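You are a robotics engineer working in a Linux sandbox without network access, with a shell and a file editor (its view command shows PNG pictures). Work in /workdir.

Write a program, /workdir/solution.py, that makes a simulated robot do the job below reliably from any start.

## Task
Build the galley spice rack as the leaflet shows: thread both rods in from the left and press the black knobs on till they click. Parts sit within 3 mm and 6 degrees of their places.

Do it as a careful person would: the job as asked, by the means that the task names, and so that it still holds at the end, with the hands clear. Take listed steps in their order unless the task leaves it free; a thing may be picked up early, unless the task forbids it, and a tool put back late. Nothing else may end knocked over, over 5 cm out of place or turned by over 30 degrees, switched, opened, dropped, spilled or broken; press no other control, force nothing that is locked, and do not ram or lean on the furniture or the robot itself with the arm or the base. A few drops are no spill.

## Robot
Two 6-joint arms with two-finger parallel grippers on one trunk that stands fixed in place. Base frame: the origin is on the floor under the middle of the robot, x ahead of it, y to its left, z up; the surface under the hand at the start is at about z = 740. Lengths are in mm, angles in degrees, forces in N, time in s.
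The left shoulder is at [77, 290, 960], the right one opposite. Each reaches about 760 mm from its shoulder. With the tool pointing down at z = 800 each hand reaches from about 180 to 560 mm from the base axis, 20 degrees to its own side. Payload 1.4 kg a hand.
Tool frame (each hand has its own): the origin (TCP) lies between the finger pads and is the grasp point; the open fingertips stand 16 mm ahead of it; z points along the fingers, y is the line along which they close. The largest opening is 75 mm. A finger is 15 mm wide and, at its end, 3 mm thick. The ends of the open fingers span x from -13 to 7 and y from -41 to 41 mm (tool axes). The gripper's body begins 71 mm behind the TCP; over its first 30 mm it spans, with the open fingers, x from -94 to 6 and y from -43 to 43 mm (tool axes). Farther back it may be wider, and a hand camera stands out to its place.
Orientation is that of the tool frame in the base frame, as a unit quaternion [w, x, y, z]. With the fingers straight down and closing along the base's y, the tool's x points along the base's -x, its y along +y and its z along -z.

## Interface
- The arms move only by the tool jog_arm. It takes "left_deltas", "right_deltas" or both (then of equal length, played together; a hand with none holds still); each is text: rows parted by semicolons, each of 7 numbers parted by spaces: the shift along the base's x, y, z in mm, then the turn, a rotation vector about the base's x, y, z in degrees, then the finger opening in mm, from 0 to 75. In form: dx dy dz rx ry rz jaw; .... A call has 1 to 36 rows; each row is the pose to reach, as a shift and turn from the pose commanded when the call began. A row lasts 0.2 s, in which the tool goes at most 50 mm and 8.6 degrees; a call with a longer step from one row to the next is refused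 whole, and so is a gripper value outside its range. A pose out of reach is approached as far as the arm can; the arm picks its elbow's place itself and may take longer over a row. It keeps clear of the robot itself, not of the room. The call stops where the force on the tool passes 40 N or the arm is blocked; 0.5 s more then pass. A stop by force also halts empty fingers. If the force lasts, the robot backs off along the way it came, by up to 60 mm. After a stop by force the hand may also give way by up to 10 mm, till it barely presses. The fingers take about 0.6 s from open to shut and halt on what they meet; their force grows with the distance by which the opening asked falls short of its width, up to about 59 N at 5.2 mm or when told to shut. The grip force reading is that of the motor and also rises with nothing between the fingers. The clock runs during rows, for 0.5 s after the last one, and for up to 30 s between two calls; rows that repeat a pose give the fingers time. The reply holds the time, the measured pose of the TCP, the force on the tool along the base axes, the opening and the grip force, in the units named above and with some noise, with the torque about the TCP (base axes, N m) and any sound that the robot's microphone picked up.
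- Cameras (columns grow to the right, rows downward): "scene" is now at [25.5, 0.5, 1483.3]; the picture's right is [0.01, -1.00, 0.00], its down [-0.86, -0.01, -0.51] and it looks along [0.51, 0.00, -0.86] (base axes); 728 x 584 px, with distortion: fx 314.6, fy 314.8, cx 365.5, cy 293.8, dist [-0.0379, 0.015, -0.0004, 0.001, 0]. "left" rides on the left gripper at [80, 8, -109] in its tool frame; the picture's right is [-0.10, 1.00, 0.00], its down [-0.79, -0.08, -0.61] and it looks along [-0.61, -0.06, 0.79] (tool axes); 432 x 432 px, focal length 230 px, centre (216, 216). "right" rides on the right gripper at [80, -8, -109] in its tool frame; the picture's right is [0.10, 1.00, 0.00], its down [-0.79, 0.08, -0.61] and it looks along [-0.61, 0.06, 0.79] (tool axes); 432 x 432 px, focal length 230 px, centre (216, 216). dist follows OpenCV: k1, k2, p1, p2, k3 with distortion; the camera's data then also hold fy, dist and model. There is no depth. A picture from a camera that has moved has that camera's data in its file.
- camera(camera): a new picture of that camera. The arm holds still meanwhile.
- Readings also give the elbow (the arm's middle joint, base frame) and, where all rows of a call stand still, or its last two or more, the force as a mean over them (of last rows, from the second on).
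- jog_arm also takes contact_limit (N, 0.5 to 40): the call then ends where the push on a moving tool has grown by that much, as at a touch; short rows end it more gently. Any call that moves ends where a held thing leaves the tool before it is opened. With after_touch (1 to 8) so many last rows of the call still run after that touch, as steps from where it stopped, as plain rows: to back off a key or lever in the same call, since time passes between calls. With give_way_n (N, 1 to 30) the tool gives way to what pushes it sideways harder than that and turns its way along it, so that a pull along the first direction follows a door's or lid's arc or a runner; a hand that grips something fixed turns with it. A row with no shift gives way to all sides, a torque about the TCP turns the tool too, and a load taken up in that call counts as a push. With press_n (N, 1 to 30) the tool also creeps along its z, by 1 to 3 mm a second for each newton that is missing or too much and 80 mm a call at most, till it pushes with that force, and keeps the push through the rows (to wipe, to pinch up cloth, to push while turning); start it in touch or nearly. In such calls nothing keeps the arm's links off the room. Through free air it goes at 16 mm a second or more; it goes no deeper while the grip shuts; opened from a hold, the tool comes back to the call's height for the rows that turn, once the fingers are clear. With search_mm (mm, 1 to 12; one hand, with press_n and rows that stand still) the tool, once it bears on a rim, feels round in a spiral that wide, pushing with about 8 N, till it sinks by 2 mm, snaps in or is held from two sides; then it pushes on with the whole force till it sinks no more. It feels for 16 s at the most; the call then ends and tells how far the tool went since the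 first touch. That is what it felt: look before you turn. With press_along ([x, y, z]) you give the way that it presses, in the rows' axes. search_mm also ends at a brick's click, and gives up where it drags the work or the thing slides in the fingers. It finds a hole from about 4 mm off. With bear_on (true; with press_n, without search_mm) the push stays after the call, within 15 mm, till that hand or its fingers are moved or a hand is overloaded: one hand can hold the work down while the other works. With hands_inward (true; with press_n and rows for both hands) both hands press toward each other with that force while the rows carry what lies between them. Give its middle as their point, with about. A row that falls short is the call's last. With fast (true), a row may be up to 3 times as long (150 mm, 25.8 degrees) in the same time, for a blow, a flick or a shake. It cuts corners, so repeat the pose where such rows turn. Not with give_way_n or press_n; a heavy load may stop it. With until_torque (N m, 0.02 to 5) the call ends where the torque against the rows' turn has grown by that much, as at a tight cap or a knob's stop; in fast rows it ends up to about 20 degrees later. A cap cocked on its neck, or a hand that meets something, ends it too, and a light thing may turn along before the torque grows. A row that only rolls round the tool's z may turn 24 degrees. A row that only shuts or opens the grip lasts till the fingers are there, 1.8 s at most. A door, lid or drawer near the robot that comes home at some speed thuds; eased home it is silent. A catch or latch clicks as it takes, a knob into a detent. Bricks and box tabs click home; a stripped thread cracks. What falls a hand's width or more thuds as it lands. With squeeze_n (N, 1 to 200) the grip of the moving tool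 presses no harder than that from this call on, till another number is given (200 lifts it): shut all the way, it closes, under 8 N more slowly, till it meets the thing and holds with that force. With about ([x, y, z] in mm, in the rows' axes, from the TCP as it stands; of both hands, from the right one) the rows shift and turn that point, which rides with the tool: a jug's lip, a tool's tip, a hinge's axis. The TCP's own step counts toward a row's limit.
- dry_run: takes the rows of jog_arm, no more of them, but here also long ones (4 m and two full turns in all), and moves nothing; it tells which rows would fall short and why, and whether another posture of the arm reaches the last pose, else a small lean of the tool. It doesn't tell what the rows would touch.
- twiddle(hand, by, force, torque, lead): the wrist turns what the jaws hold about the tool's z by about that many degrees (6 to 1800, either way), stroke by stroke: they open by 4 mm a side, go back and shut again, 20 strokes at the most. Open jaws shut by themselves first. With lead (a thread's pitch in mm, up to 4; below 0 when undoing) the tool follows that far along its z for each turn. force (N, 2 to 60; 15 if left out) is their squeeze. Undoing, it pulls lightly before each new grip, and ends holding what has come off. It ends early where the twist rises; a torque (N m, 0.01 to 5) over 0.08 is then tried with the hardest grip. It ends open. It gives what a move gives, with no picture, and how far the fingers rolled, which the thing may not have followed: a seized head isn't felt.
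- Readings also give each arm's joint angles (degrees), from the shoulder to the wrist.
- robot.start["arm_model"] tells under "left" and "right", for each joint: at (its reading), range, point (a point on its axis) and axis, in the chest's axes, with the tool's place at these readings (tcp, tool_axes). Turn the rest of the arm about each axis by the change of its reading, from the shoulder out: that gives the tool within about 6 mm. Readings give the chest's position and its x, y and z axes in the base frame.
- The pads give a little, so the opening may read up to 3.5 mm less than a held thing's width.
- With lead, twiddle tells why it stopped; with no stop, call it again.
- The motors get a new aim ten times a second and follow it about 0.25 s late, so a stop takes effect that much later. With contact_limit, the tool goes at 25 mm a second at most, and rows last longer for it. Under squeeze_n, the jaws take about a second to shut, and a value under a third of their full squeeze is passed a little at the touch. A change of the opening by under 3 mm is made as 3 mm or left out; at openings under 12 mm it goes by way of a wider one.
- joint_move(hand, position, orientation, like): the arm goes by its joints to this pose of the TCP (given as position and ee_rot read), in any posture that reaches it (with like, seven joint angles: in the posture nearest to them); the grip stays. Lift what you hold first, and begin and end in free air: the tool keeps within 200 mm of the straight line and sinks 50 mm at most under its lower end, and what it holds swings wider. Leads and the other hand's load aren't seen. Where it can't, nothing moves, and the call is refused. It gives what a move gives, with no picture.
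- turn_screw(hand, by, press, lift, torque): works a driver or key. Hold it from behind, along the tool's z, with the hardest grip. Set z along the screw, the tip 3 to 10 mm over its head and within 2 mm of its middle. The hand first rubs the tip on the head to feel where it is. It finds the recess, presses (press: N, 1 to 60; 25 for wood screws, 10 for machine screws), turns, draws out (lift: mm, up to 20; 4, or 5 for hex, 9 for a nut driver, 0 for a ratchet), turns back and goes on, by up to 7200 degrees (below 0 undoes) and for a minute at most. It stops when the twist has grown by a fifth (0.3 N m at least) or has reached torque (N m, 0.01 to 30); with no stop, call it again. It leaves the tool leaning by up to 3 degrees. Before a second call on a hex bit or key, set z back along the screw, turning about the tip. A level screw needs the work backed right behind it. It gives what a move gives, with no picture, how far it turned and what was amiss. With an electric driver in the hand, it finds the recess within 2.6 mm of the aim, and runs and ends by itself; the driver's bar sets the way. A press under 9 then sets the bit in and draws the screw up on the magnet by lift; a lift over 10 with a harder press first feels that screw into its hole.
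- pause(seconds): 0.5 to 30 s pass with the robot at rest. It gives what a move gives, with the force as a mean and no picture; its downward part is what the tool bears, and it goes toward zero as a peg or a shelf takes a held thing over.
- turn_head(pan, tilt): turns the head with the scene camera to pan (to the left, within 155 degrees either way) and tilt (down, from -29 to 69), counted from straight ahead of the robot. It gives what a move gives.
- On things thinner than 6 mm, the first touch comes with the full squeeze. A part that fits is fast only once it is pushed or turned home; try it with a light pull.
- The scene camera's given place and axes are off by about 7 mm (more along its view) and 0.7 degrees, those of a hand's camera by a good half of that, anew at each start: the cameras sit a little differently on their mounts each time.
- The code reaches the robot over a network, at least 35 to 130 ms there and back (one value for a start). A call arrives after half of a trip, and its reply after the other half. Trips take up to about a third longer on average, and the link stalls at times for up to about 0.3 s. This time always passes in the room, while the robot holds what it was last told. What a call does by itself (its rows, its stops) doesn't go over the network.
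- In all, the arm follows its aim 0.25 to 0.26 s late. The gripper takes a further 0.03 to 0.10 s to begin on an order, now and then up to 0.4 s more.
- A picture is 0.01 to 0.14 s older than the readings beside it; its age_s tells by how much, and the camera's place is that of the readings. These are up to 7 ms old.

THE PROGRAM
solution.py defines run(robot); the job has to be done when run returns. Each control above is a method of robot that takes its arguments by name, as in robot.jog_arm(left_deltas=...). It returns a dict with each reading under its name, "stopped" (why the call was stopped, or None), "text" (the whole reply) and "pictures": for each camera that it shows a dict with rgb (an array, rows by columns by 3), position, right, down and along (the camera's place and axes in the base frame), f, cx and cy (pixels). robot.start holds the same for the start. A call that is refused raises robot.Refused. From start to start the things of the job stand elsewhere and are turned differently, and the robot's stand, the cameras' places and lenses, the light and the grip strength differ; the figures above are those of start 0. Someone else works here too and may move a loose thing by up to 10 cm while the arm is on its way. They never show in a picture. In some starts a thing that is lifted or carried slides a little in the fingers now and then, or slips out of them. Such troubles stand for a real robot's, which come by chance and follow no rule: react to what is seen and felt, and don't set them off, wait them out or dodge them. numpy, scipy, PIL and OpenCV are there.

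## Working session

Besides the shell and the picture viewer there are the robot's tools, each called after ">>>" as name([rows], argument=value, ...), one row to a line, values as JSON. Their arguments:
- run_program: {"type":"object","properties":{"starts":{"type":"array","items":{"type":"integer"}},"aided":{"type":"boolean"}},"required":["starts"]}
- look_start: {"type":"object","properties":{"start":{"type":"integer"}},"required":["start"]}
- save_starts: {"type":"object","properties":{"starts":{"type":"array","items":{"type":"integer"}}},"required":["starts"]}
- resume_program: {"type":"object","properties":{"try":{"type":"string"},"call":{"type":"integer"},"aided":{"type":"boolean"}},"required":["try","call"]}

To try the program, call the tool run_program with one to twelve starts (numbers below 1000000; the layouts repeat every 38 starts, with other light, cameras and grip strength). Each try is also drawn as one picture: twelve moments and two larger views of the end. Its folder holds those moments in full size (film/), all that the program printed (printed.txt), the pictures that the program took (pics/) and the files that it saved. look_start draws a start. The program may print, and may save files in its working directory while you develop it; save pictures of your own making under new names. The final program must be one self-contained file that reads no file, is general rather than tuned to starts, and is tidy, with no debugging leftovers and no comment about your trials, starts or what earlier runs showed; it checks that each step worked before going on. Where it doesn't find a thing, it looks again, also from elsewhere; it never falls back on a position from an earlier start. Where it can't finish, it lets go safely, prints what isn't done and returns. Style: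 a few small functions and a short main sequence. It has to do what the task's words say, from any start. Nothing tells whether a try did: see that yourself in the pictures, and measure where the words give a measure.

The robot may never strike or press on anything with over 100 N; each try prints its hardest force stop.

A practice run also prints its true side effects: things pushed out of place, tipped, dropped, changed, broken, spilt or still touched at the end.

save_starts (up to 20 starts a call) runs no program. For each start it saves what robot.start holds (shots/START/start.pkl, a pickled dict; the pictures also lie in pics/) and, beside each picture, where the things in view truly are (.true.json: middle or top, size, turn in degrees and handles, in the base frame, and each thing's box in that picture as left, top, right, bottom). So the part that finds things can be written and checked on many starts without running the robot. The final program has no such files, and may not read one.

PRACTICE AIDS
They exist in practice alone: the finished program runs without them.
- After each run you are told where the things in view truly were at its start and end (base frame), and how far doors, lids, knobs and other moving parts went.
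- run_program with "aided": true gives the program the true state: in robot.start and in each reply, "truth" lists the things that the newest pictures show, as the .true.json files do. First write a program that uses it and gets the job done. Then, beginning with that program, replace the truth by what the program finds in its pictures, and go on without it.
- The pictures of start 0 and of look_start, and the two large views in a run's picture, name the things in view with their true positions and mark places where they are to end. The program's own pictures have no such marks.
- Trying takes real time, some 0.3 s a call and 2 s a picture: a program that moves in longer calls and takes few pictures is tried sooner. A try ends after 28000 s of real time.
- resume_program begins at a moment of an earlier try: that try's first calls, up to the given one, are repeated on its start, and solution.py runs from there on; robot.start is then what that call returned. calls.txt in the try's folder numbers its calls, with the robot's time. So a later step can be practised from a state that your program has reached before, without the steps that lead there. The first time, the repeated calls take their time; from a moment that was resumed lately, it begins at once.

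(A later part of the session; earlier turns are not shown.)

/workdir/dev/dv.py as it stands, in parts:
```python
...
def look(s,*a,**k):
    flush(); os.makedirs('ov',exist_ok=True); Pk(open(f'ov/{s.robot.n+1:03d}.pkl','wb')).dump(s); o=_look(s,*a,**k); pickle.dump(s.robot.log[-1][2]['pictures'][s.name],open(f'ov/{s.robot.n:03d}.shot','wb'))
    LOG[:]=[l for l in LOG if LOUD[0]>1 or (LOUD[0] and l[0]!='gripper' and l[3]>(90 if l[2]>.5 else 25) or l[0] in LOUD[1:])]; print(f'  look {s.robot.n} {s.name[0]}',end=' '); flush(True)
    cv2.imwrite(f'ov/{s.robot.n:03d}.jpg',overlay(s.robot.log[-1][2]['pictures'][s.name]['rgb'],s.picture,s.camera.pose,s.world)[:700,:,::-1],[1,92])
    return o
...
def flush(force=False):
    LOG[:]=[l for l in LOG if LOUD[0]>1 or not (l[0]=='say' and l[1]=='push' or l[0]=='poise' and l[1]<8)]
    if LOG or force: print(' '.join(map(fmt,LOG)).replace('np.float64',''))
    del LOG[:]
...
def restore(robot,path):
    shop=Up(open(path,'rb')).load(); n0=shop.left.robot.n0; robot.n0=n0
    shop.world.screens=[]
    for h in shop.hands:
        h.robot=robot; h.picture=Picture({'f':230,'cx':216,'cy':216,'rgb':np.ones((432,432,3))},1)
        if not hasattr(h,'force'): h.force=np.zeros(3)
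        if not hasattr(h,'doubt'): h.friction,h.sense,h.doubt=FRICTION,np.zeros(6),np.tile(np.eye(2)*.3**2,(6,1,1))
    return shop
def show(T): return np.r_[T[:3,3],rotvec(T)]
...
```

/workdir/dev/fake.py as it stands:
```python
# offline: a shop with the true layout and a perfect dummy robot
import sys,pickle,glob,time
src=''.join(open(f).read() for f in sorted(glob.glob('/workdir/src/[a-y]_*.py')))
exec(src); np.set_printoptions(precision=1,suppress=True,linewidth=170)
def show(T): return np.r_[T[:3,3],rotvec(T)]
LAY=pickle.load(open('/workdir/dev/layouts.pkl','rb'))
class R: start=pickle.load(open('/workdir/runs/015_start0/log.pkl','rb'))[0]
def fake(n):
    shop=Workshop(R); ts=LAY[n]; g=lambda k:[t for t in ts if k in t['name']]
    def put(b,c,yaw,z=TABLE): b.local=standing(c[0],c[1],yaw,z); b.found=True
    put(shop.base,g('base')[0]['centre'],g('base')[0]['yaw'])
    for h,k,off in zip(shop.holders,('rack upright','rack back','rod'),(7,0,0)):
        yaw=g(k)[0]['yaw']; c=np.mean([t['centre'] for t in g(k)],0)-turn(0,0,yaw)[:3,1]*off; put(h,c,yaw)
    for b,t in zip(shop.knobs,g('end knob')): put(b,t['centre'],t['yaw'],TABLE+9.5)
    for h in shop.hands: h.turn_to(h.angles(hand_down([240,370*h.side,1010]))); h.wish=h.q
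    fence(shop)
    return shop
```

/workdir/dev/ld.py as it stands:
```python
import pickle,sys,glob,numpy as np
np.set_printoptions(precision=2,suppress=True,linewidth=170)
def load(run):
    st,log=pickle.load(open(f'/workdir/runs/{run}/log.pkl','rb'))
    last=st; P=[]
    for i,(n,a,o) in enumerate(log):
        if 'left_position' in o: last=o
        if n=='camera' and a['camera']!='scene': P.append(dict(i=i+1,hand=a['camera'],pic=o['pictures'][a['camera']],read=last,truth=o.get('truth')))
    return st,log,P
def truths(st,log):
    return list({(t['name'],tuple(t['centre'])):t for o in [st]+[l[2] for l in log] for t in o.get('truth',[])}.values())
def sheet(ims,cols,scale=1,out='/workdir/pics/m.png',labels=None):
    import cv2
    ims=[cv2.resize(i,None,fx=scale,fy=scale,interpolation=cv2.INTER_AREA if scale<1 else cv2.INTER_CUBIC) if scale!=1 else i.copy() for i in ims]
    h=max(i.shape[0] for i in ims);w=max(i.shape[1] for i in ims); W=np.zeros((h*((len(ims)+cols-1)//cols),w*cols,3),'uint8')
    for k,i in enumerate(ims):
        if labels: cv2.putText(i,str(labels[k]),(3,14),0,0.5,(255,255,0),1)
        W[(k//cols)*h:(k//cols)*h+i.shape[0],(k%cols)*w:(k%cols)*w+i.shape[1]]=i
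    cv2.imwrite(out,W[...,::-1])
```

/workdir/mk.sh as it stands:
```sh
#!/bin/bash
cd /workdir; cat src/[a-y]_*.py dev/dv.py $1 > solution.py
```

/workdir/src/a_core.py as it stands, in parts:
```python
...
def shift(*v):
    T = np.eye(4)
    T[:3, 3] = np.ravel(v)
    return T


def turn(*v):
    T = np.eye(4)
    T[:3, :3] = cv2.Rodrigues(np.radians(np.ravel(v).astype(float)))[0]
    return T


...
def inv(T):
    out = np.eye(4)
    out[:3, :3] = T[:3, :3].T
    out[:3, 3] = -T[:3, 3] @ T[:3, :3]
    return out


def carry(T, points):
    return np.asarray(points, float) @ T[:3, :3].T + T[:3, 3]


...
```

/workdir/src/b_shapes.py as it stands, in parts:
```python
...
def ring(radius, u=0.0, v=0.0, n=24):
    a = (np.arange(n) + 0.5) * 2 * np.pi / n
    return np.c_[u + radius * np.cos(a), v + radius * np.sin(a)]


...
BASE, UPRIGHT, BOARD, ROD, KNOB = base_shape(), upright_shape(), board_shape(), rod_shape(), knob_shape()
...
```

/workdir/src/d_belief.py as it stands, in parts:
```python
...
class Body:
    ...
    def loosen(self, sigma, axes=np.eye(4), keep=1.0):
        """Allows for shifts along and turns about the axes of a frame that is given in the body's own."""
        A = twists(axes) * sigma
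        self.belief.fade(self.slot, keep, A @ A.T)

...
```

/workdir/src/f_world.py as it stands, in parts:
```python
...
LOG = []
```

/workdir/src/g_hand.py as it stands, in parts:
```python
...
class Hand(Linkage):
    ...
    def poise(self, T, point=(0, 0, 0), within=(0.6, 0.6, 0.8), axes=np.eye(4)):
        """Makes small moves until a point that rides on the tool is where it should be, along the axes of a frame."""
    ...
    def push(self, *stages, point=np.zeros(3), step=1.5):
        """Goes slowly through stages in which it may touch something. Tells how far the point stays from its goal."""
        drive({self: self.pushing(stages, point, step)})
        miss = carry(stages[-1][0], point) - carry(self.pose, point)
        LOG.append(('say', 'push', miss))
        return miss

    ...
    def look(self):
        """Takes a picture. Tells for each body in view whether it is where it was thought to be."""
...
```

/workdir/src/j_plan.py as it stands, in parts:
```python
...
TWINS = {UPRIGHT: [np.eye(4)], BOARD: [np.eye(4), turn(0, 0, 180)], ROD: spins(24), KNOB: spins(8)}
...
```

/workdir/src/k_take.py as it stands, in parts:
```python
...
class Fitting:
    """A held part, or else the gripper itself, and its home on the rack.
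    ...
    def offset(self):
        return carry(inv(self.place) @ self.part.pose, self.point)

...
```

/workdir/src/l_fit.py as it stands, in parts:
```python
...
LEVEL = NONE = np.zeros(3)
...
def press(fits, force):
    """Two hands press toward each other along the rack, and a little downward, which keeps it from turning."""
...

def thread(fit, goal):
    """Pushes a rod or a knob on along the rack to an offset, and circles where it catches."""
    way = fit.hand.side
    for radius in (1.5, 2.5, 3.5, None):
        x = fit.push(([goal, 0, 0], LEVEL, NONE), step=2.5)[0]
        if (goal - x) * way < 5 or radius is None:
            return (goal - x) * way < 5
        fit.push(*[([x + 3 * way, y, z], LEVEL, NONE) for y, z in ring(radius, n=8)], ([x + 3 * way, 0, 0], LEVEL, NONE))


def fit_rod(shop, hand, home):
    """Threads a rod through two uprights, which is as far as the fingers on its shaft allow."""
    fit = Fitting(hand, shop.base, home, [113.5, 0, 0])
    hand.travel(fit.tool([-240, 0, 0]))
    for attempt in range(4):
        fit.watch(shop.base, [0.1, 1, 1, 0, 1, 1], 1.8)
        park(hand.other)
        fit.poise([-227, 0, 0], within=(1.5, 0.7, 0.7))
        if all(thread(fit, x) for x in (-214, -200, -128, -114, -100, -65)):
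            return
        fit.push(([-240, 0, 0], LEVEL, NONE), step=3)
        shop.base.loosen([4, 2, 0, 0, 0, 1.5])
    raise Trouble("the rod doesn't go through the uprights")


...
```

>>> resume_program(try="047_start0", call=346, aided=true)

```text
start 0: the program ran to its end; ended at 1099 s after 80 calls; force stops 0; side effects: sr rail1 is still touched; sr knob2 is still touched; picture: runs/060_start0/film.png
truly, at the start (base frame, mm): spice rack base middle [385.0, 5.0, 749.0], turned 62.0 degrees; rack upright middle [469.0, 289.0, 797.0], turned -104.0 degrees; rack upright middle [457.0, 239.0, 797.0], turned -104.0 degrees; rack upright middle [444.0, 188.0, 797.0], turned -104.0 degrees; rack back board middle [598.0, 96.0, 788.0], turned -89.0 degrees; guard rail rod middle [559.0, -191.0, 761.0], turned -72.0 degrees; guard rail rod middle [605.0, -177.0, 761.0], turned -72.0 degrees; rail end knob middle [353.0, -186.0, 750.0], turned 58.0 degrees; rail end knob middle [393.0, -256.0, 750.0], turned 80.0 degrees; upright holder middle [450.0, 241.0, 751.0], turned -104.0 degrees; rail rest middle [581.0, -182.0, 751.0], turned -72.0 degrees; back board holder middle [598.0, 96.0, 752.0], turned -89.0 degrees; power outlet middle [515.0, 380.0, 760.0], turned -90.0 degrees; battery gauge middle [430.0, 440.0, 759.0], turned -90.0 degrees; charging outlet middle [515.0, 450.0, 760.0], turned -90.0 degrees; dimmer knob middle [590.0, 380.0, 750.0], turned -90.0 degrees
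truly, at the end (base frame, mm): spice rack base middle [277.0, 1.0, 749.0], turned -90.0 degrees; rack upright middle [278.0, 101.0, 792.0], turned -90.0 degrees; rack upright middle [278.0, 1.0, 792.0], turned -90.0 degrees; rack upright middle [277.0, -99.0, 792.0], turned -90.0 degrees; rack back board middle [306.0, 1.0, 801.0], turned -90.0 degrees; guard rail rod middle [250.0, 1.0, 786.0], turned 180.0 degrees; guard rail rod middle [250.0, -2.0, 817.0], turned 180.0 degrees; rail end knob middle [353.0, -186.0, 750.0], turned 58.0 degrees; rail end knob middle [246.0, -123.0, 782.0], turned -180.0 degrees; upright holder middle [449.0, 241.0, 751.0], turned -105.0 degrees; rail rest middle [581.0, -181.0, 751.0], turned -72.0 degrees; battery gauge middle [430.0, 440.0, 759.0], turned -90.0 degrees; back board holder middle [607.0, 98.0, 752.0], turned -82.0 degrees; power outlet middle [515.0, 380.0, 760.0], turned -90.0 degrees; charging outlet middle [515.0, 450.0, 760.0], turned -90.0 degrees; dimmer knob middle [590.0, 380.0, 750.0], turned -90.0 degrees
 [ 0.7  0.5 -0.6]] [at [ 8.1 -2.2 -0.2] [ 0.5  0.6 -0.3]] [at [ 7.6 -2.1 -0.2] [ 0.6  0.6 -0.3]] [at [ 7.9 -3.6 -1.3] [ 0.6  0.8 -0.3]] [at [ 7.3 -3.4 -1.5] [ 0.7  1.  -0.3]] [at [ 7.8 -3.6 -2. ] [ 0.7  1.3 -0.2]] [at [ 7.6 -4.2 -2.4] [ 1.   1.3 -0.6]]
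   [('base', [276.0, 1.0, 749.0]), (' rod', [250.0, 0.0, 785.0]), ('knob', [244.0, -123.0, 782.0])]
[at [0.1 2.2 0.7] [ 0.2 -0.2 -0. ]]
  look 391 r base*:0.61/395/0.6 upright:0.64/156/0.4 base:0.58/127/0.6 back boar:0.89/109/0.3 knob:0.80/50/0.4 rod:0.37/41/0.2 knob:0.82/28/0.1
look moved [-0.38  0.13 -0.06] 0.39772733014709133 0.4237100024343193
[at [ 7.  -0.7 -0.5] [ 0.5  0.6 -0.6]] [at [ 7.6 -1.1 -0.6] [ 0.3  0.7 -0.3]] [at [ 6.9 -1.5 -0.7] [ 0.6  0.8 -0.4]] [at [ 7.4 -2.  -0.5] [ 0.4  0.8 -0.4]] [at [ 7.  -2.  -0.9] [ 0.4  0.9 -0.6]] [at [ 7.3 -0.5 -1. ] [-0.4  0.9 -0.1]] [at [ 7.  -0.9 -1.6] [-0.1  1.1 -0.3]]
   [('base', [276.0, 1.0, 749.0]), (' rod', [250.0, 1.0, 785.0]), ('knob', [248.0, -123.0, 783.0])]
[at [0.6 0.2 0. ] [0.1 0.  0.1]]
  look 405 r base*:0.63/395/0.8 upright:0.65/157/0.3 base:0.52/128/0.4 back boar:0.88/110/0.2 knob:0.80/58/0.3 rod:0.45/41/0.2 knob:0.78/28/0.0
look moved [-0.18  0.47 -0.01] 0.3889442605149745 0.420727200093334
[at [ 7.2 -2.6  0.7] [ 1.1  0.6 -0.8]] [at [ 7.7 -1.8  0.6] [ 0.8  0.8 -0.5]] [at [ 6.9 -2.4  0. ] [ 1.1  0.7 -0.8]] [at [ 7.3 -0.8 -0.1] [ 0.5  0.9 -0.5]] [at [ 7.3 -2.6 -1.4] [ 1.1  0.9 -0.8]] [at [ 7.7 -1.8 -2. ] [ 0.   0.9 -0.4]] [at [ 7.  -1.9 -2.5] [ 0.4  1.  -0.6]]
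   [('base', [276.0, 1.0, 749.0]), (' rod', [250.0, 0.0, 785.0]), ('knob', [246.0, -123.0, 782.0])]
[press 5 [-0.8  4.7 -1.9] [ 7.1 -1.2 -1.6] [ 0.4  2.5 -1. ] [-3.5 -2.7 -0.2]]
[press 10 [-0.7  1.  -1.5] [ 6.6 -1.1 -1.4] [ 1.1  7.1 -2.7] [-2.6 -7.3  1. ]]
[press 13 [-0.5  1.5  0.6] [ 6.4 -0.9 -0.9] [ 2.8 10.9 -5.3] [-3.7 -9.3  0.8]]
[press 16 [-0.4 -0.6 -1.7] [ 5.6 -1.1 -0.8] [-1.4 11.2  2.7] [ -4.  -13.    1.5]]
[press 19 [-0.3 -1.2 -1.3] [ 5.1 -0.9 -0.8] [-1.7 13.  -4.4] [  0.6 -17.4  -0.6]]
[press 22 [-0.1 -1.2 -1.1] [ 4.8 -0.3 -0.8] [ 2.4 17.2 -4.3] [  0.2 -21.8  -0.7]]
[press 25 [ 0.1 -0.8 -1. ] [ 4.5 -0.3 -0.7] [-1.2 22.1 -1.6] [ -1.9 -22.7   0.8]]
[press 28 [ 0.2 -1.2 -1.1] [ 4.1 -0.  -0.9] [-2.4 23.2  1.1] [  0.7 -26.7   0.1]]
[press 31 [ 0.4  0.7 -1.1] [ 3.8 -0.  -0.8] [-0.8 28.2 -0.7] [ -1.1 -30.2   2.5]]
[press 0 [-1.4  1.  -2.9] [ 7.2 -1.1 -2. ] [-0.2  2.7 -1.3] [-3.9 -1.3  0.2]]
   [('base', [277.0, 1.0, 749.0]), (' rod', [250.0, 1.0, 786.0]), ('knob', [246.0, -123.0, 782.0])]
```

```bash
cd /workdir && head -16 runs/060_start0/printed.txt | cut -c1-600; cat dev/ov.py; python3 dev/ov.py 060 1 391 405r
```

```text
[at [-0.5  0.3  0.1] [-0. -0. -0.]]
  look 351 r base*:0.62/396/1.3 upright:0.62/158/0.2 base:0.60/128/0.3 back boar:0.88/109/0.5 knob:0.83/60/0.8 rod:0.48/41/0.0 knob:0.87/29/0.7
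look moved [-0.47  0.05  0.58] 0.4332705792137254 0.4625559638567686
[at [ 7.1 -1.8  1. ] [ 0.8  0.4 -0.3]] [at [ 7.5 -1.9  0.8] [ 0.8  0.5 -0.3]] [at [ 6.9 -2.   0.8] [ 1.   0.4 -0.5]] [at [ 5.5 -0.2  0.8] [ 0.3  0.2 -0.1]] [at [ 5.2 -0.5  0.6] [ 0.3  0.2 -0.1]]
   [('base', [277.0, 1.0, 749.0]), (' rod', [249.0, 1.0, 785.0]), ('knob', [248.0, -121.0, 785.0])]
[at [ 0.2  1.4 -0.6] [ 0.  -0.3 -0.3]]
  look 363 r base*:0.64/397/1.0 upright:0.66/151/0.4 base:0.60/128/0.4 back boar:0.88/110/0.3 knob:0.82/52/0.6 rod:0.47/40/0.2 knob:0.82/28/0.1
look moved [-0.24  0.44  0.24] 0.4186176427456533 0.4446244832058727
[at [ 8.2 -1.9  0.7] [ 0.8  0.3 -0.2]] [at [ 8.9 -1.8 -0.6] [ 0.9  0.5 -0.5]] [at [ 7.6 -1.9 -0.5] [ 1.   0.6 -0.8]] [at [ 8.4 -1.7 -1.1] [ 0.5  0.9 -0.4]] [at [ 8.  -2.  -1.3] [ 0.9  0.9 -0.9]] [at [ 8.6 -2.4 -2.8] [ 0.6  1.  -0.7]] [at [ 7.9 -1.5 -2.9] [ 0.6  1.  -1. ]]
   [('base', [277.0, 1.0, 749.0]), (' rod', [250.0, 0.0, 785.0]), ('knob', [246.0, -124.0, 781.0])]
[at [ 0.3  3.3 -0.4] [ 0.3 -0.4 -0.1]]
  look 376 r base*:0.62/396/0.6 upright:0.65/157/0.4 base:0.58/127/0.5 back boar:0.86/109/0.3 knob:0.81/52/0.2 rod:0.46/40/0.2 knob:0.86/28/0.1
look moved [ 0.03 -0.26  0.07] 0.4083301263773754 0.4393212837261246
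[at [ 7.6 -1.   0.1] [ 0.7  0.5 -0.6]] [at [ 8.1 -2.2 -0.2] [ 0.5  0.6 -0.3]] [at [ 7.6 -2.1 -0.2] [ 0.6  0.6 -0.3]] [at [ 7.9 -3.6 -1.3] [ 0.6  0.8 -0.3]] [at [ 7.3 -3.4 -1.5] [ 0.7  1.  -0.3]] [at [ 7.8 -3.6 -2. ] [ 0.7  1.3 -0.2]] [at [ 7.6 -4.2 -2.4] [ 1.   1.3 -0.6]]
   [('base', [276.0, 1.0, 749.0]), (' rod', [250.0, 0.0, 785.0]), ('knob', [244.0, -123.0, 782.0])]
[at [0.1 2.2 0.7] [ 0.2 -0.2 -0. ]]
import sys,glob; sys.path.insert(0,'/workdir/dev')
from ld import *
import cv2
run=sorted(glob.glob(f'/workdir/runs/{sys.argv[1]}*'))[-1]; sc=float(sys.argv[2]); I=sys.argv[3:]
ims=[]
for i in I:
    raw=i.endswith('r'); n=int(i.rstrip('r'))
    if raw:
        st,log=pickle.load(open(run+'/log.pkl','rb')); n0=int(open(run+'/n0').read()) if glob.glob(run+'/n0') else 0
        ims.append(cv2.resize(list(log[n-1-n0][2]['pictures'].values())[0]['rgb'],None,fx=2,fy=2,interpolation=cv2.INTER_CUBIC)[:620])
    else: ims.append(cv2.imread(f'{run}/ov/{n:03d}.jpg')[:620,:,::-1])
sheet(ims,2 if sc>.7 else 3,sc,labels=I)
```

View /workdir/pics/m.png

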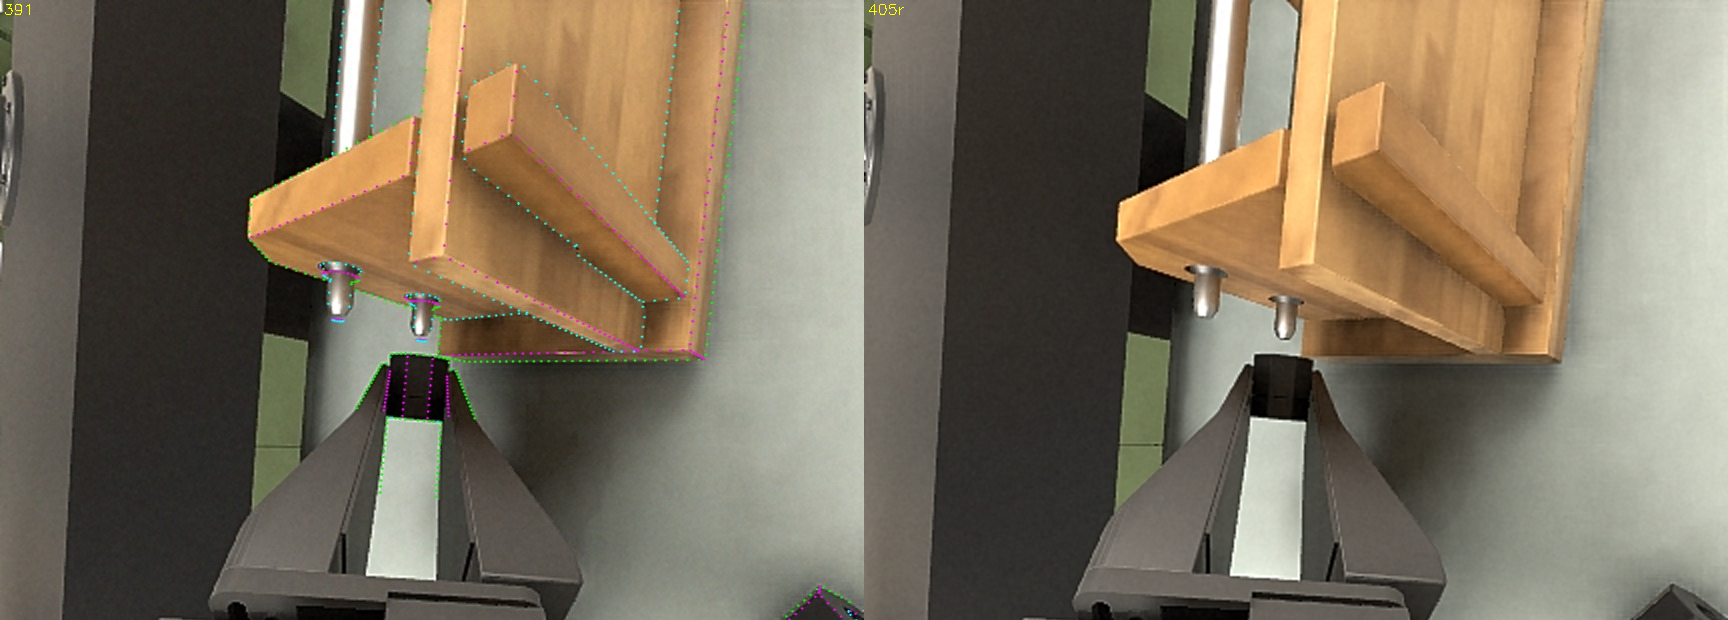

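```bash
cd /workdir && python3 - <<'EOF'
s=open('src/l_fit.py').read()
old=s[s.index("def thread(fit, goal):"):s.index("def fit_rod(")]
new='''def thread(fit, goal):
    """Pushes a rod or a knob on along the rack to an offset, and circles where it catches."""
    way = fit.hand.side
    x = fit.push(([goal, 0, 0], LEVEL, NONE), step=2.5)[0]
    for radius in (1.5, 2.5, 3.5, 4.5):
        if (goal - x) * way < 4:
            break
        fit.push(*[([x, y, z], LEVEL, [1.2 * way, 0, 0]) for y, z in ring(radius, n=12)])
        if (fit.offset[0] - x) * way > 2:
            x = fit.push(([goal, 0, 0], LEVEL, NONE), step=2.5)[0]
    return (goal - x) * way < 4


'''
open('src/l_fit.py','w').write(s.replace(old,new))
EOF
cat > dev/e17.py <<'EOF'
def tr(shop):
    flush(); o=shop.left.robot.camera(camera='scene')['truth']; print('  ',[(t['name'][-4:],t['centre']) for t in o if any(k in t['name'] for k in ('end knob','guard','base')) and t['centre'][2]<800 and t['centre'][0]<330])
def main(robot):
    shop=restore(robot,'/workdir/runs/047_start0/ck_knob1.pkl'); L,R=shop.hands; LOUD[:]=[0]; z=45.3
    U=max(shop.uprights,key=lambda u:u.local[0,3]); print([show(u.local) for u in shop.uprights])
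    P=inv(shop.base.pose)@R.load.pose; home=max((shift(16,-28,z-18)@turn(0,0,180)@t for t in TWINS[KNOB]),key=lambda H:np.trace(H[:3,:3].T@P[:3,:3]))
    fit=Fitting(R,U,home,[10,0,0])
    G=inv(shop.base.pose)@L.pose; back=Fitting(L,shop.base,G,carry(inv(G),[-109.5,-28,z]))
    for k in range(6):
        back.push(([0,0,0],LEVEL,[1,0,0])); fit.poise([19,0,0],within=(3,2,2)); shop.base.loosen([1,1,0,0,0,.5]); R.look()
        fit.poise([14,0,0],within=(1.5,.6,.6)); LOG.append(('say','from',fit.offset))
        ok=thread(fit,2); LOG[:]=[l[:3] if l[0]=='say' else l for l in LOG]; tr(shop)
        if k<5: fit.push(([19,0,0],LEVEL,NONE),step=3); del LOG[:]
    for F in (5,10,13,16,19,22,25,28,31) if ok else ():
        t=press([back,fit],F)['text']; flush()
        if 'snap' in t or max(np.abs(f.offset[1:]).max() for f in (back,fit))>8 or L.reply['stopped']: break
    press([back,fit],0); tr(shop)
EOF
./mk.sh dev/e17.py
```

```text
(no output)
```

>>> resume_program(try="047_start0", call=346, aided=true)

```text
start 0: the program ran to its end; ended at 1073 s after 67 calls; force stops 0; side effects: sr rail1 is still touched; sr knob2 is still touched; picture: runs/061_start0/film.png
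truly, at the start (base frame, mm): spice rack base middle [385.0, 5.0, 749.0], turned 62.0 degrees; rack upright middle [469.0, 289.0, 797.0], turned -104.0 degrees; rack upright middle [457.0, 239.0, 797.0], turned -104.0 degrees; rack upright middle [444.0, 188.0, 797.0], turned -104.0 degrees; rack back board middle [598.0, 96.0, 788.0], turned -89.0 degrees; guard rail rod middle [559.0, -191.0, 761.0], turned -72.0 degrees; guard rail rod middle [605.0, -177.0, 761.0], turned -72.0 degrees; rail end knob middle [353.0, -186.0, 750.0], turned 58.0 degrees; rail end knob middle [393.0, -256.0, 750.0], turned 80.0 degrees; upright holder middle [450.0, 241.0, 751.0], turned -104.0 degrees; rail rest middle [581.0, -182.0, 751.0], turned -72.0 degrees; back board holder middle [598.0, 96.0, 752.0], turned -89.0 degrees; power outlet middle [515.0, 380.0, 760.0], turned -90.0 degrees; battery gauge middle [430.0, 440.0, 759.0], turned -90.0 degrees; charging outlet middle [515.0, 450.0, 760.0], turned -90.0 degrees; dimmer knob middle [590.0, 380.0, 750.0], turned -90.0 degrees
truly, at the end (base frame, mm): spice rack base middle [278.0, 1.0, 749.0], turned -89.0 degrees; rack upright middle [278.0, 101.0, 792.0], turned -89.0 degrees; rack upright middle [279.0, 0.0, 792.0], turned -89.0 degrees; rack upright middle [280.0, -99.0, 792.0], turned -89.0 degrees; rack back board middle [307.0, 1.0, 801.0], turned -89.0 degrees; guard rail rod middle [251.0, -2.0, 785.0], turned -180.0 degrees; guard rail rod middle [251.0, -3.0, 817.0], turned -179.0 degrees; rail end knob middle [353.0, -186.0, 750.0], turned 58.0 degrees; rail end knob middle [250.0, -124.0, 785.0], turned -180.0 degrees; upright holder middle [449.0, 241.0, 751.0], turned -105.0 degrees; rail rest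 middle [581.0, -181.0, 751.0], turned -72.0 degrees; back board holder middle [607.0, 98.0, 752.0], turned -82.0 degrees; battery gauge middle [430.0, 440.0, 759.0], turned -90.0 degrees; power outlet middle [515.0, 380.0, 760.0], turned -90.0 degrees; charging outlet middle [515.0, 450.0, 760.0], turned -90.0 degrees; dimmer knob middle [590.0, 380.0, 750.0], turned -90.0 degrees
[array([-99.96,   0.86,  18.2 ,   0.02,   0.39,   0.  ]), array([-0.06,  0.73, 18.01, -0.17,  0.09, -0.04]), array([99.99,  0.48, 18.08, -0.09, -0.08,  0.4 ])]
[at [-0.7  0.6  0.1] [0.1 0.1 0. ]]
  look 351 r 
[from [15.2   0.31 -0.22]] [at [1.6 0.1 0.7]]
   [('base', [277.0, 1.0, 749.0]), (' rod', [250.0, -1.0, 785.0]), ('knob', [249.0, -117.0, 785.0])]
[at [-0.1  0.1  0.2] [-0.   0.1 -0.4]]
  look 360 r 
[from [12.85 -0.22  0.43]] [at [ 7.  -0.7  0.2]] [at [6.3 1.4 1.5]] [at [5.5 2.2 1.7]] [at [6.  5.  2.9]] [at [5.3 5.9 2.6]]
   [('base', [278.0, 1.0, 749.0]), (' rod', [252.0, -2.0, 786.0]), ('knob', [254.0, -120.0, 786.0])]
[at [0.7 0.9 0.7] [ 0.1  0.1 -0.1]]
  look 374 r 
[from [13.48  0.3   0.26]] [at [1.1 0.4 1.3]]
   [('base', [278.0, 1.0, 749.0]), (' rod', [251.0, -2.0, 785.0]), ('knob', [252.0, -117.0, 785.0])]
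[at [1.1 1.1 1.9] [0.2 0.2 0.1]]
  look 380 r 
[from [13.98  0.02 -0.47]] [at [ 7.3  0.7 -2.2]] [at [ 7.7  2.6 -2. ]] [at [ 8.   1.8 -2.1]] [at [ 8.1  4.  -2.6]] [at [7.3 3.2 1.1]]
   [('base', [278.0, 1.0, 749.0]), (' rod', [251.0, -1.0, 785.0]), ('knob', [254.0, -123.0, 785.0])]
[at [0.2 4.4 1.5] [ 0.5 -0.1  0.1]]
  look 394 r 
[from [14.    0.46 -0.43]] [at [1.9 0.7 1. ]]
   [('base', [278.0, 1.0, 749.0]), (' rod', [251.0, -3.0, 785.0]), ('knob', [253.0, -119.0, 785.0])]
[at [0.4 0.1 0.3] [-0.2  0.  -0.5]]
  look 404 r 
[from [13.58 -0.16  0.52]] [at [ 7.8 -6.8  0.2]] [at [ 8.4 -5.2 -0.1]] [at [ 8.  -4.8  0.1]] [at [ 8.9 -1.2 -1.3]] [at [ 8.6  1.5 -0.3]]
   [('base', [278.0, 1.0, 749.0]), (' rod', [252.0, -1.0, 786.0]), ('knob', [253.0, -124.0, 784.0])]
[press 0 [-1.3  6.4  0.4] [ 8.7 -1.8  1.1] [-1.3 -1.5 -3.3] [ 5.2 -0.6 -6.1]]
   [('base', [278.0, 1.0, 749.0]), (' rod', [251.0, -2.0, 785.0]), ('knob', [250.0, -124.0, 785.0])]
```

```bash
cd /workdir && cat > dev/e17.py <<'EOF'
def tr(shop):
    flush(); o=shop.left.robot.camera(camera='scene')['truth']; print('  ',[(t['name'][-4:],t['centre']) for t in o if any(k in t['name'] for k in ('end knob','guard','base')) and t['centre'][2]<800 and t['centre'][0]<330])
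def main(robot):
    shop=restore(robot,'/workdir/runs/047_start0/ck_knob1.pkl'); L,R=shop.hands; LOUD[:]=[0]; z=45.3
    U=max(shop.uprights,key=lambda u:u.local[0,3])
    P=inv(shop.base.pose)@R.load.pose; home=max((shift(16,-28,z-18)@turn(0,0,180)@t for t in TWINS[KNOB]),key=lambda H:np.trace(H[:3,:3].T@P[:3,:3]))
    fit=Fitting(R,U,home,[10,0,0])
    G=inv(shop.base.pose)@L.pose; back=Fitting(L,shop.base,G,carry(inv(G),[-109.5,-28,z]))
    for k in range(6):
        shop.base.loosen([4,2,0,0,0,1]); R.look(); back.push(([0,0,0],LEVEL,[.5,0,0])); del LOG[:]
        for _ in range(3):
            fit.poise([13.5,0.4,0],within=(1.3,.5,.5)); shop.base.loosen([.5,.5,0,0,0,.2]); R.look()
            if np.linalg.norm((fit.offset-[13.5,.4,0])/[1.3,.5,.5])<1.4: break
        LOG.append(('say','from',fit.offset,back.offset))
        back.push(([7,0,0],LEVEL,[2.3,0,0])); press([back,fit],4); LOG[:]=[l[:5] if l[0]=='say' else l for l in LOG]; tr(shop)
        ok=fit.offset[0]-back.offset[0]<6
        if k<5: press([back,fit],0); fit.push(([25,0,0],LEVEL,NONE),step=3); del LOG[:]
    for F in (5,10,13,16,19,22,25,28,31) if ok else ():
        t=press([back,fit],F)['text']; flush()
        if 'snap' in t or max(np.abs(f.offset[1:]).max() for f in (back,fit))>8 or L.reply['stopped']: break
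    press([back,fit],0); tr(shop)
EOF
sed -i "s/print(f'  look {s.robot.n} {s.name\[0\]}',end=' '); flush(True)/LOG and (print(f'  look {s.robot.n} {s.name[0]}',end=' '), flush(True))/" dev/dv.py; ./mk.sh dev/e17.py
```

```text
(no output)
```

>>> resume_program(try="047_start0", call=346, aided=true)

```text
start 0: the program ran to its end; ended at 1062 s after 100 calls; force stops 0; side effects: sr upright1 is still touched; sr knob2 is still touched; sr rail1 is still touched; picture: runs/062_start0/film.png
truly, at the start (base frame, mm): spice rack base middle [385.0, 5.0, 749.0], turned 62.0 degrees; rack upright middle [469.0, 289.0, 797.0], turned -104.0 degrees; rack upright middle [457.0, 239.0, 797.0], turned -104.0 degrees; rack upright middle [444.0, 188.0, 797.0], turned -104.0 degrees; rack back board middle [598.0, 96.0, 788.0], turned -89.0 degrees; guard rail rod middle [559.0, -191.0, 761.0], turned -72.0 degrees; guard rail rod middle [605.0, -177.0, 761.0], turned -72.0 degrees; rail end knob middle [353.0, -186.0, 750.0], turned 58.0 degrees; rail end knob middle [393.0, -256.0, 750.0], turned 80.0 degrees; upright holder middle [450.0, 241.0, 751.0], turned -104.0 degrees; rail rest middle [581.0, -182.0, 751.0], turned -72.0 degrees; back board holder middle [598.0, 96.0, 752.0], turned -89.0 degrees; power outlet middle [515.0, 380.0, 760.0], turned -90.0 degrees; battery gauge middle [430.0, 440.0, 759.0], turned -90.0 degrees; charging outlet middle [515.0, 450.0, 760.0], turned -90.0 degrees; dimmer knob middle [590.0, 380.0, 750.0], turned -90.0 degrees
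truly, at the end (base frame, mm): spice rack base middle [274.0, -33.0, 749.0], turned -83.0 degrees; rack upright middle [262.0, 65.0, 793.0], turned -83.0 degrees; rack upright middle [275.0, -33.0, 793.0], turned -83.0 degrees; rack upright middle [288.0, -132.0, 793.0], turned -84.0 degrees; rack back board middle [303.0, -30.0, 801.0], turned -83.0 degrees; guard rail rod middle [247.0, -36.0, 786.0], turned -173.0 degrees; guard rail rod middle [248.0, -41.0, 817.0], turned -173.0 degrees; rail end knob middle [353.0, -186.0, 750.0], turned 58.0 degrees; rail end knob middle [261.0, -150.0, 786.0], turned -175.0 degrees; upright holder middle [449.0, 241.0, 751.0], turned -105.0 degrees; rail rest middle [581.0, -181.0, 751.0], turned -72.0 degrees; back board holder middle [607.0, 98.0, 752.0], turned -82.0 degrees; power outlet middle [515.0, 380.0, 760.0], turned -90.0 degrees
[from [13.2  -0.05  0.49] [-0.71  2.9   0.32]] [at [ 7.4 -0.7  0.8] [-0.1  0.2 -0.1]] [press 4 [ 8.  -0.3  0.9] [10.3  0.6  2.2]]
   [('base', [276.0, -4.0, 749.0]), (' rod', [249.0, -8.0, 786.0]), ('knob', [250.0, -126.0, 787.0])]
[from [13.12  0.34 -0.11] [0.84 0.12 1.77]] [at [5.3 0.7 0.4] [ 0.1 -0.1 -0.5]] [press 4 [ 5.4  1.2 -0.1] [10.2  1.2  1.7]]
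   [('base', [276.0, -8.0, 749.0]), (' rod', [249.0, -12.0, 786.0]), ('knob', [252.0, -132.0, 786.0])]
[from [12.97  0.91  0.19] [0.38 2.14 1.21]] [at [ 6.  -0.4 -0.9] [ 0.   0.1 -0.5]] [press 4 [ 7.   0.2 -0.7] [9.  2.1 2.3]]
   [('base', [275.0, -13.0, 749.0]), (' rod', [248.0, -18.0, 786.0]), ('knob', [253.0, -134.0, 787.0])]
[from [14.44  0.92  0.12] [1.68 2.08 2.84]] [at [7.4 0.1 1.6] [ 0.   0.5 -0.6]] [press 4 [ 8.5 -0.5  1.7] [11.4  1.4  1.8]]
   [('base', [275.0, -19.0, 749.0]), (' rod', [248.0, -25.0, 786.0]), ('knob', [256.0, -142.0, 786.0])]
[from [12.97  0.51  0.02] [ 1.47 -1.75  1.44]] [at [7.5 1.1 2.2] [ 0.4  0.8 -0.2]] [press 4 [8.4 0.1 2.5] [9.6 1.7 2.2]]
   [('base', [275.0, -26.0, 749.0]), (' rod', [248.0, -33.0, 786.0]), ('knob', [259.0, -148.0, 787.0])]
[from [13.61  0.36 -0.09] [1.68 1.42 2.32]] [at [ 5.7 -0.8 -0.1] [-0.3 -0.  -0.9]] [press 4 [7.  1.8 1.5] [11.2  1.6  1.5]]
   [('base', [275.0, -31.0, 749.0]), (' rod', [249.0, -37.0, 786.0]), ('knob', [262.0, -156.0, 786.0])]
[press 5 [12.5  8.   3.2] [8.3 2.3 1.1] [-0.9  1.4  2.8] [ 4.8 -2.7 -4.5]]
[press 10 [15.9  7.8  4. ] [4.4 2.3 2.3] [2.9 8.6 3.2] [ 1.3 -7.8  0.2]]
[press 13 [16.1  8.   2. ] [3.4 2.3 2.5] [-0.1 11.9  2.1] [  6.2 -13.5  -1.5]]
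[press 0 [15.1  6.8  0.7] [5.  1.1 1.2] [2.7 3.2 2.9] [ 2.6 -2.3 -2.2]]
   [('base', [274.0, -33.0, 749.0]), (' rod', [247.0, -36.0, 786.0]), ('knob', [261.0, -150.0, 786.0])]
```

```bash
cd /workdir; cat dev/p4.py dev/p1.py | head -50; python3 - <<'EOF'
import pickle
L=pickle.load(open('/workdir/dev/layouts.pkl','rb')); S=pickle.load(open('/workdir/dev/sites.pkl','rb'))
for n in range(38):
    print(n,[(t['centre'][:2],t['yaw']) for t in L[n] if 'end knob' in t['name']], S[n].round() if hasattr(S[n],'round') and S[n].ndim==1 else '')
EOF
```

```text
# stiff pushing poses for both hands at the stored sites
exec(open('/workdir/dev/fake.py').read())
SITES=pickle.load(open('/workdir/dev/sites.pkl','rb'))

def ready(n):
    shop=fake(n); shop.base.local=standing(*SITES[n])
    for u,x in zip(shop.uprights,SLOTS): u.put(shift(x,0,18),np.zeros(6),shop.base)
    shop.board.put(shift(0,28,18),np.zeros(6),shop.base)
    return shop

if __name__=='__main__':
  done=set()
  for n in SITES:
    if tuple(SITES[n]) in done: continue
    done.add(tuple(SITES[n])); shop=ready(n); print(n,SITES[n])
    for hand,x,start in ((shop.left,-109.5,-62),(shop.left,-109.5,0),(shop.right,126,8)):
      for z in (46,78):
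        t=time.time()
        try:
            G=pressing_pose(hand,shop.base,[x,-28,z],start); T=shop.base.pose@G
            print('  ',hand.name,start,z,round(softness(hand,T,shop.base),2),hand.angles(T).round(),round(time.time()-t,1))
        except NoWay: print('  ',hand.name,start,z,'NONE')
exec(open('/workdir/dev/fake.py').read())
import os
SITES=pickle.load(open('/workdir/dev/sites.pkl','rb')) if os.path.exists('/workdir/dev/sites.pkl') else {}
def ready(n):
    shop=fake(n)
    if n not in SITES: SITES[n]=sliding_way(shop)[-1]; pickle.dump(SITES,open('/workdir/dev/sites.pkl','wb'))
    shop.base.local=standing(*SITES[n]); return shop
if __name__=='__main__':
  for n in range(int(sys.argv[1]),int(sys.argv[2])):
    shop=ready(n); t=time.time(); out=f'{n} {SITES[n].round().astype(int)}'
    homes=[shift(x,0,18) for x in SLOTS]+[shift(0,28,18)]+[shift(4,-28,z) for z in (46,78)]+[shift(116,-28,z)@turn(0,0,180) for z in (46,78)]
    us=sorted(shop.uprights,key=lambda u:-u.pose[1,3])
    for part,home in zip(us+[shop.board]+shop.rods+shop.knobs,homes):
        res=[]
        for h in shop.hands:
            things=h.obstacles(); th2=h.obstacles([part]); best=(-99,None); bt=(-99,None); bf=-99
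            for g in GRIPS[part.shape]:
                a,G=best_take(h,part,g,things); b=best_fit(h,part.shape,straightened(g.pose),shop.base.pose@home,th2)[0] if g.fits else NO_WAY
                if min(a,b)-g.cost>best[0]: best=(min(a,b)-g.cost,g)
                if a-g.cost>bt[0]: bt=(a-g.cost,g)
                bf=max(bf,b-g.cost)
            res.append((best[0],bt[0],bf,best[1],bt[1]))
        d=max(res[0][0],res[1][0]); out+=f' {part.name[0]}:'+(f'{"LR"[int(res[1][0]>res[0][0])]}{d:.0f}' if d>12 else f'({d:.0f} t{res[0][1]:.0f},{res[1][1]:.0f} f{res[0][2]:.0f},{res[1][2]:.0f})')
        part.put(home,np.zeros(6),shop.base)
    print(out.replace('-99','-'),f'{time.time()-t:.0f}s',flush=True)
0 [([353.0, -186.0], 58.0), ([393.0, -256.0], 80.0)] [280.   0. -90.]
1 [([406.0, -278.0], 90.0), ([465.0, -295.0], 70.0)] [280.   0. -90.]
2 [([430.0, -229.0], 53.0), ([443.0, -320.0], 81.0)] [280.   0. 270.]
3 [([433.0, -302.0], 122.0), ([564.0, -328.0], 106.0)] [280.   0. -90.]
4 [([493.0, -171.0], 126.0), ([448.0, -276.0], 115.0)] [290. -60. 270.]
5 [([327.0, -271.0], 86.0), ([410.0, -340.0], 92.0)] [280.   0. 270.]
6 [([347.0, -269.0], 58.0), ([425.0, -326.0], 88.0)] [ 280. -100.  -90.]
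7 [([413.0, -249.0], 112.0), ([402.0, -313.0], 120.0)] [290. -20. 270.]
8 [([390.0, -239.0], 115.0), ([493.0, -255.0], 112.0)] [280.   0. -90.]
9 [([364.0, -243.0], 110.0), ([524.0, -315.0], 103.0)] [280. -20. -90.]
10 [([408.0, -189.0], 63.0), ([424.0, -233.0], 85.0)] [280.   0. -90.]
11 [([533.0, -169.0], 108.0), ([518.0, -109.0], 125.0)] [280.   0. 270.]
12 [([475.0, -196.0], 75.0), ([505.0, -258.0], 71.0)] [280.   0. -90.]
13 [([463.0, -237.0], 71.0), ([456.0, -298.0], 110.0)] [280.   0. -90.]
14 [([431.0, -211.0], 120.0), ([490.0, -282.0], 113.0)] [280.   0. -90.]
15 [([325.0, -256.0], 59.0), ([491.0, -169.0], 73.0)] [ 260. -100.  -82.]
16 [([369.0, -156.0], 82.0), ([319.0, -221.0], 71.0)] [280.   0. -90.]
17 [([386.0, -303.0], 75.0), ([334.0, -339.0], 117.0)] [280.   0. 270.]
18 [([328.0, -294.0], 98.0), ([378.0, -397.0], 56.0)] [280.   0. 270.]
19 [([320.0, -196.0], 124.0), ([393.0, -207.0], 86.0)] [270.   0. -90.]
20 [([464.0, -166.0], 121.0), ([458.0, -266.0], 122.0)] [280. -20. -90.]
21 [([566.0, -280.0], 128.0), ([425.0, -243.0], 79.0)] [280.   0. -90.]
22 [([559.0, -110.0], 129.0), ([474.0, -240.0], 103.0)] [280.   0. -90.]
23 [([430.0, -109.0], 59.0), ([381.0, -232.0], 74.0)] [280.   0. -90.]
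24 [([495.0, -147.0], 78.0), ([395.0, -158.0], 53.0)] [280.   0. -90.]
25 [([362.0, -262.0], 95.0), ([521.0, -285.0], 125.0)] [280.   0. -90.]
26 [([499.0, -278.0], 120.0), ([501.0, -222.0], 106.0)] [290. -60. -90.]
27 [([447.0, -237.0], 68.0), ([523.0, -256.0], 102.0)] [280.   0. -90.]
28 [([395.0, -284.0], 82.0), ([496.0, -388.0], 91.0)] [280.   0. -90.]
29 [([399.0, -126.0], 67.0), ([405.0, -218.0], 57.0)] [280.   0. -90.]
30 [([463.0, -258.0], 95.0), ([322.0, -279.0], 112.0)] [280.   0. 270.]
31 [([483.0, -284.0], 106.0), ([386.0, -338.0], 73.0)] [280.   0. -90.]
32 [([447.0, -220.0], 73.0), ([346.0, -361.0], 83.0)] [280.   0. -90.]
33 [([415.0, -202.0], 112.0), ([459.0, -234.0], 60.0)] [280.   0. -90.]
34 [([493.0, -270.0], 84.0), ([397.0, -341.0], 125.0)] [280.   0. -90.]
35 [([573.0, -160.0], 121.0), ([375.0, -357.0], 86.0)] [ 280. -100.  270.]
36 [([481.0, -246.0], 72.0), ([420.0, -187.0], 56.0)] [280.   0. -90.]
37 [([459.0, -85.0], 66.0), ([370.0, -238.0], 96.0)] [280.   0. -90.]
```

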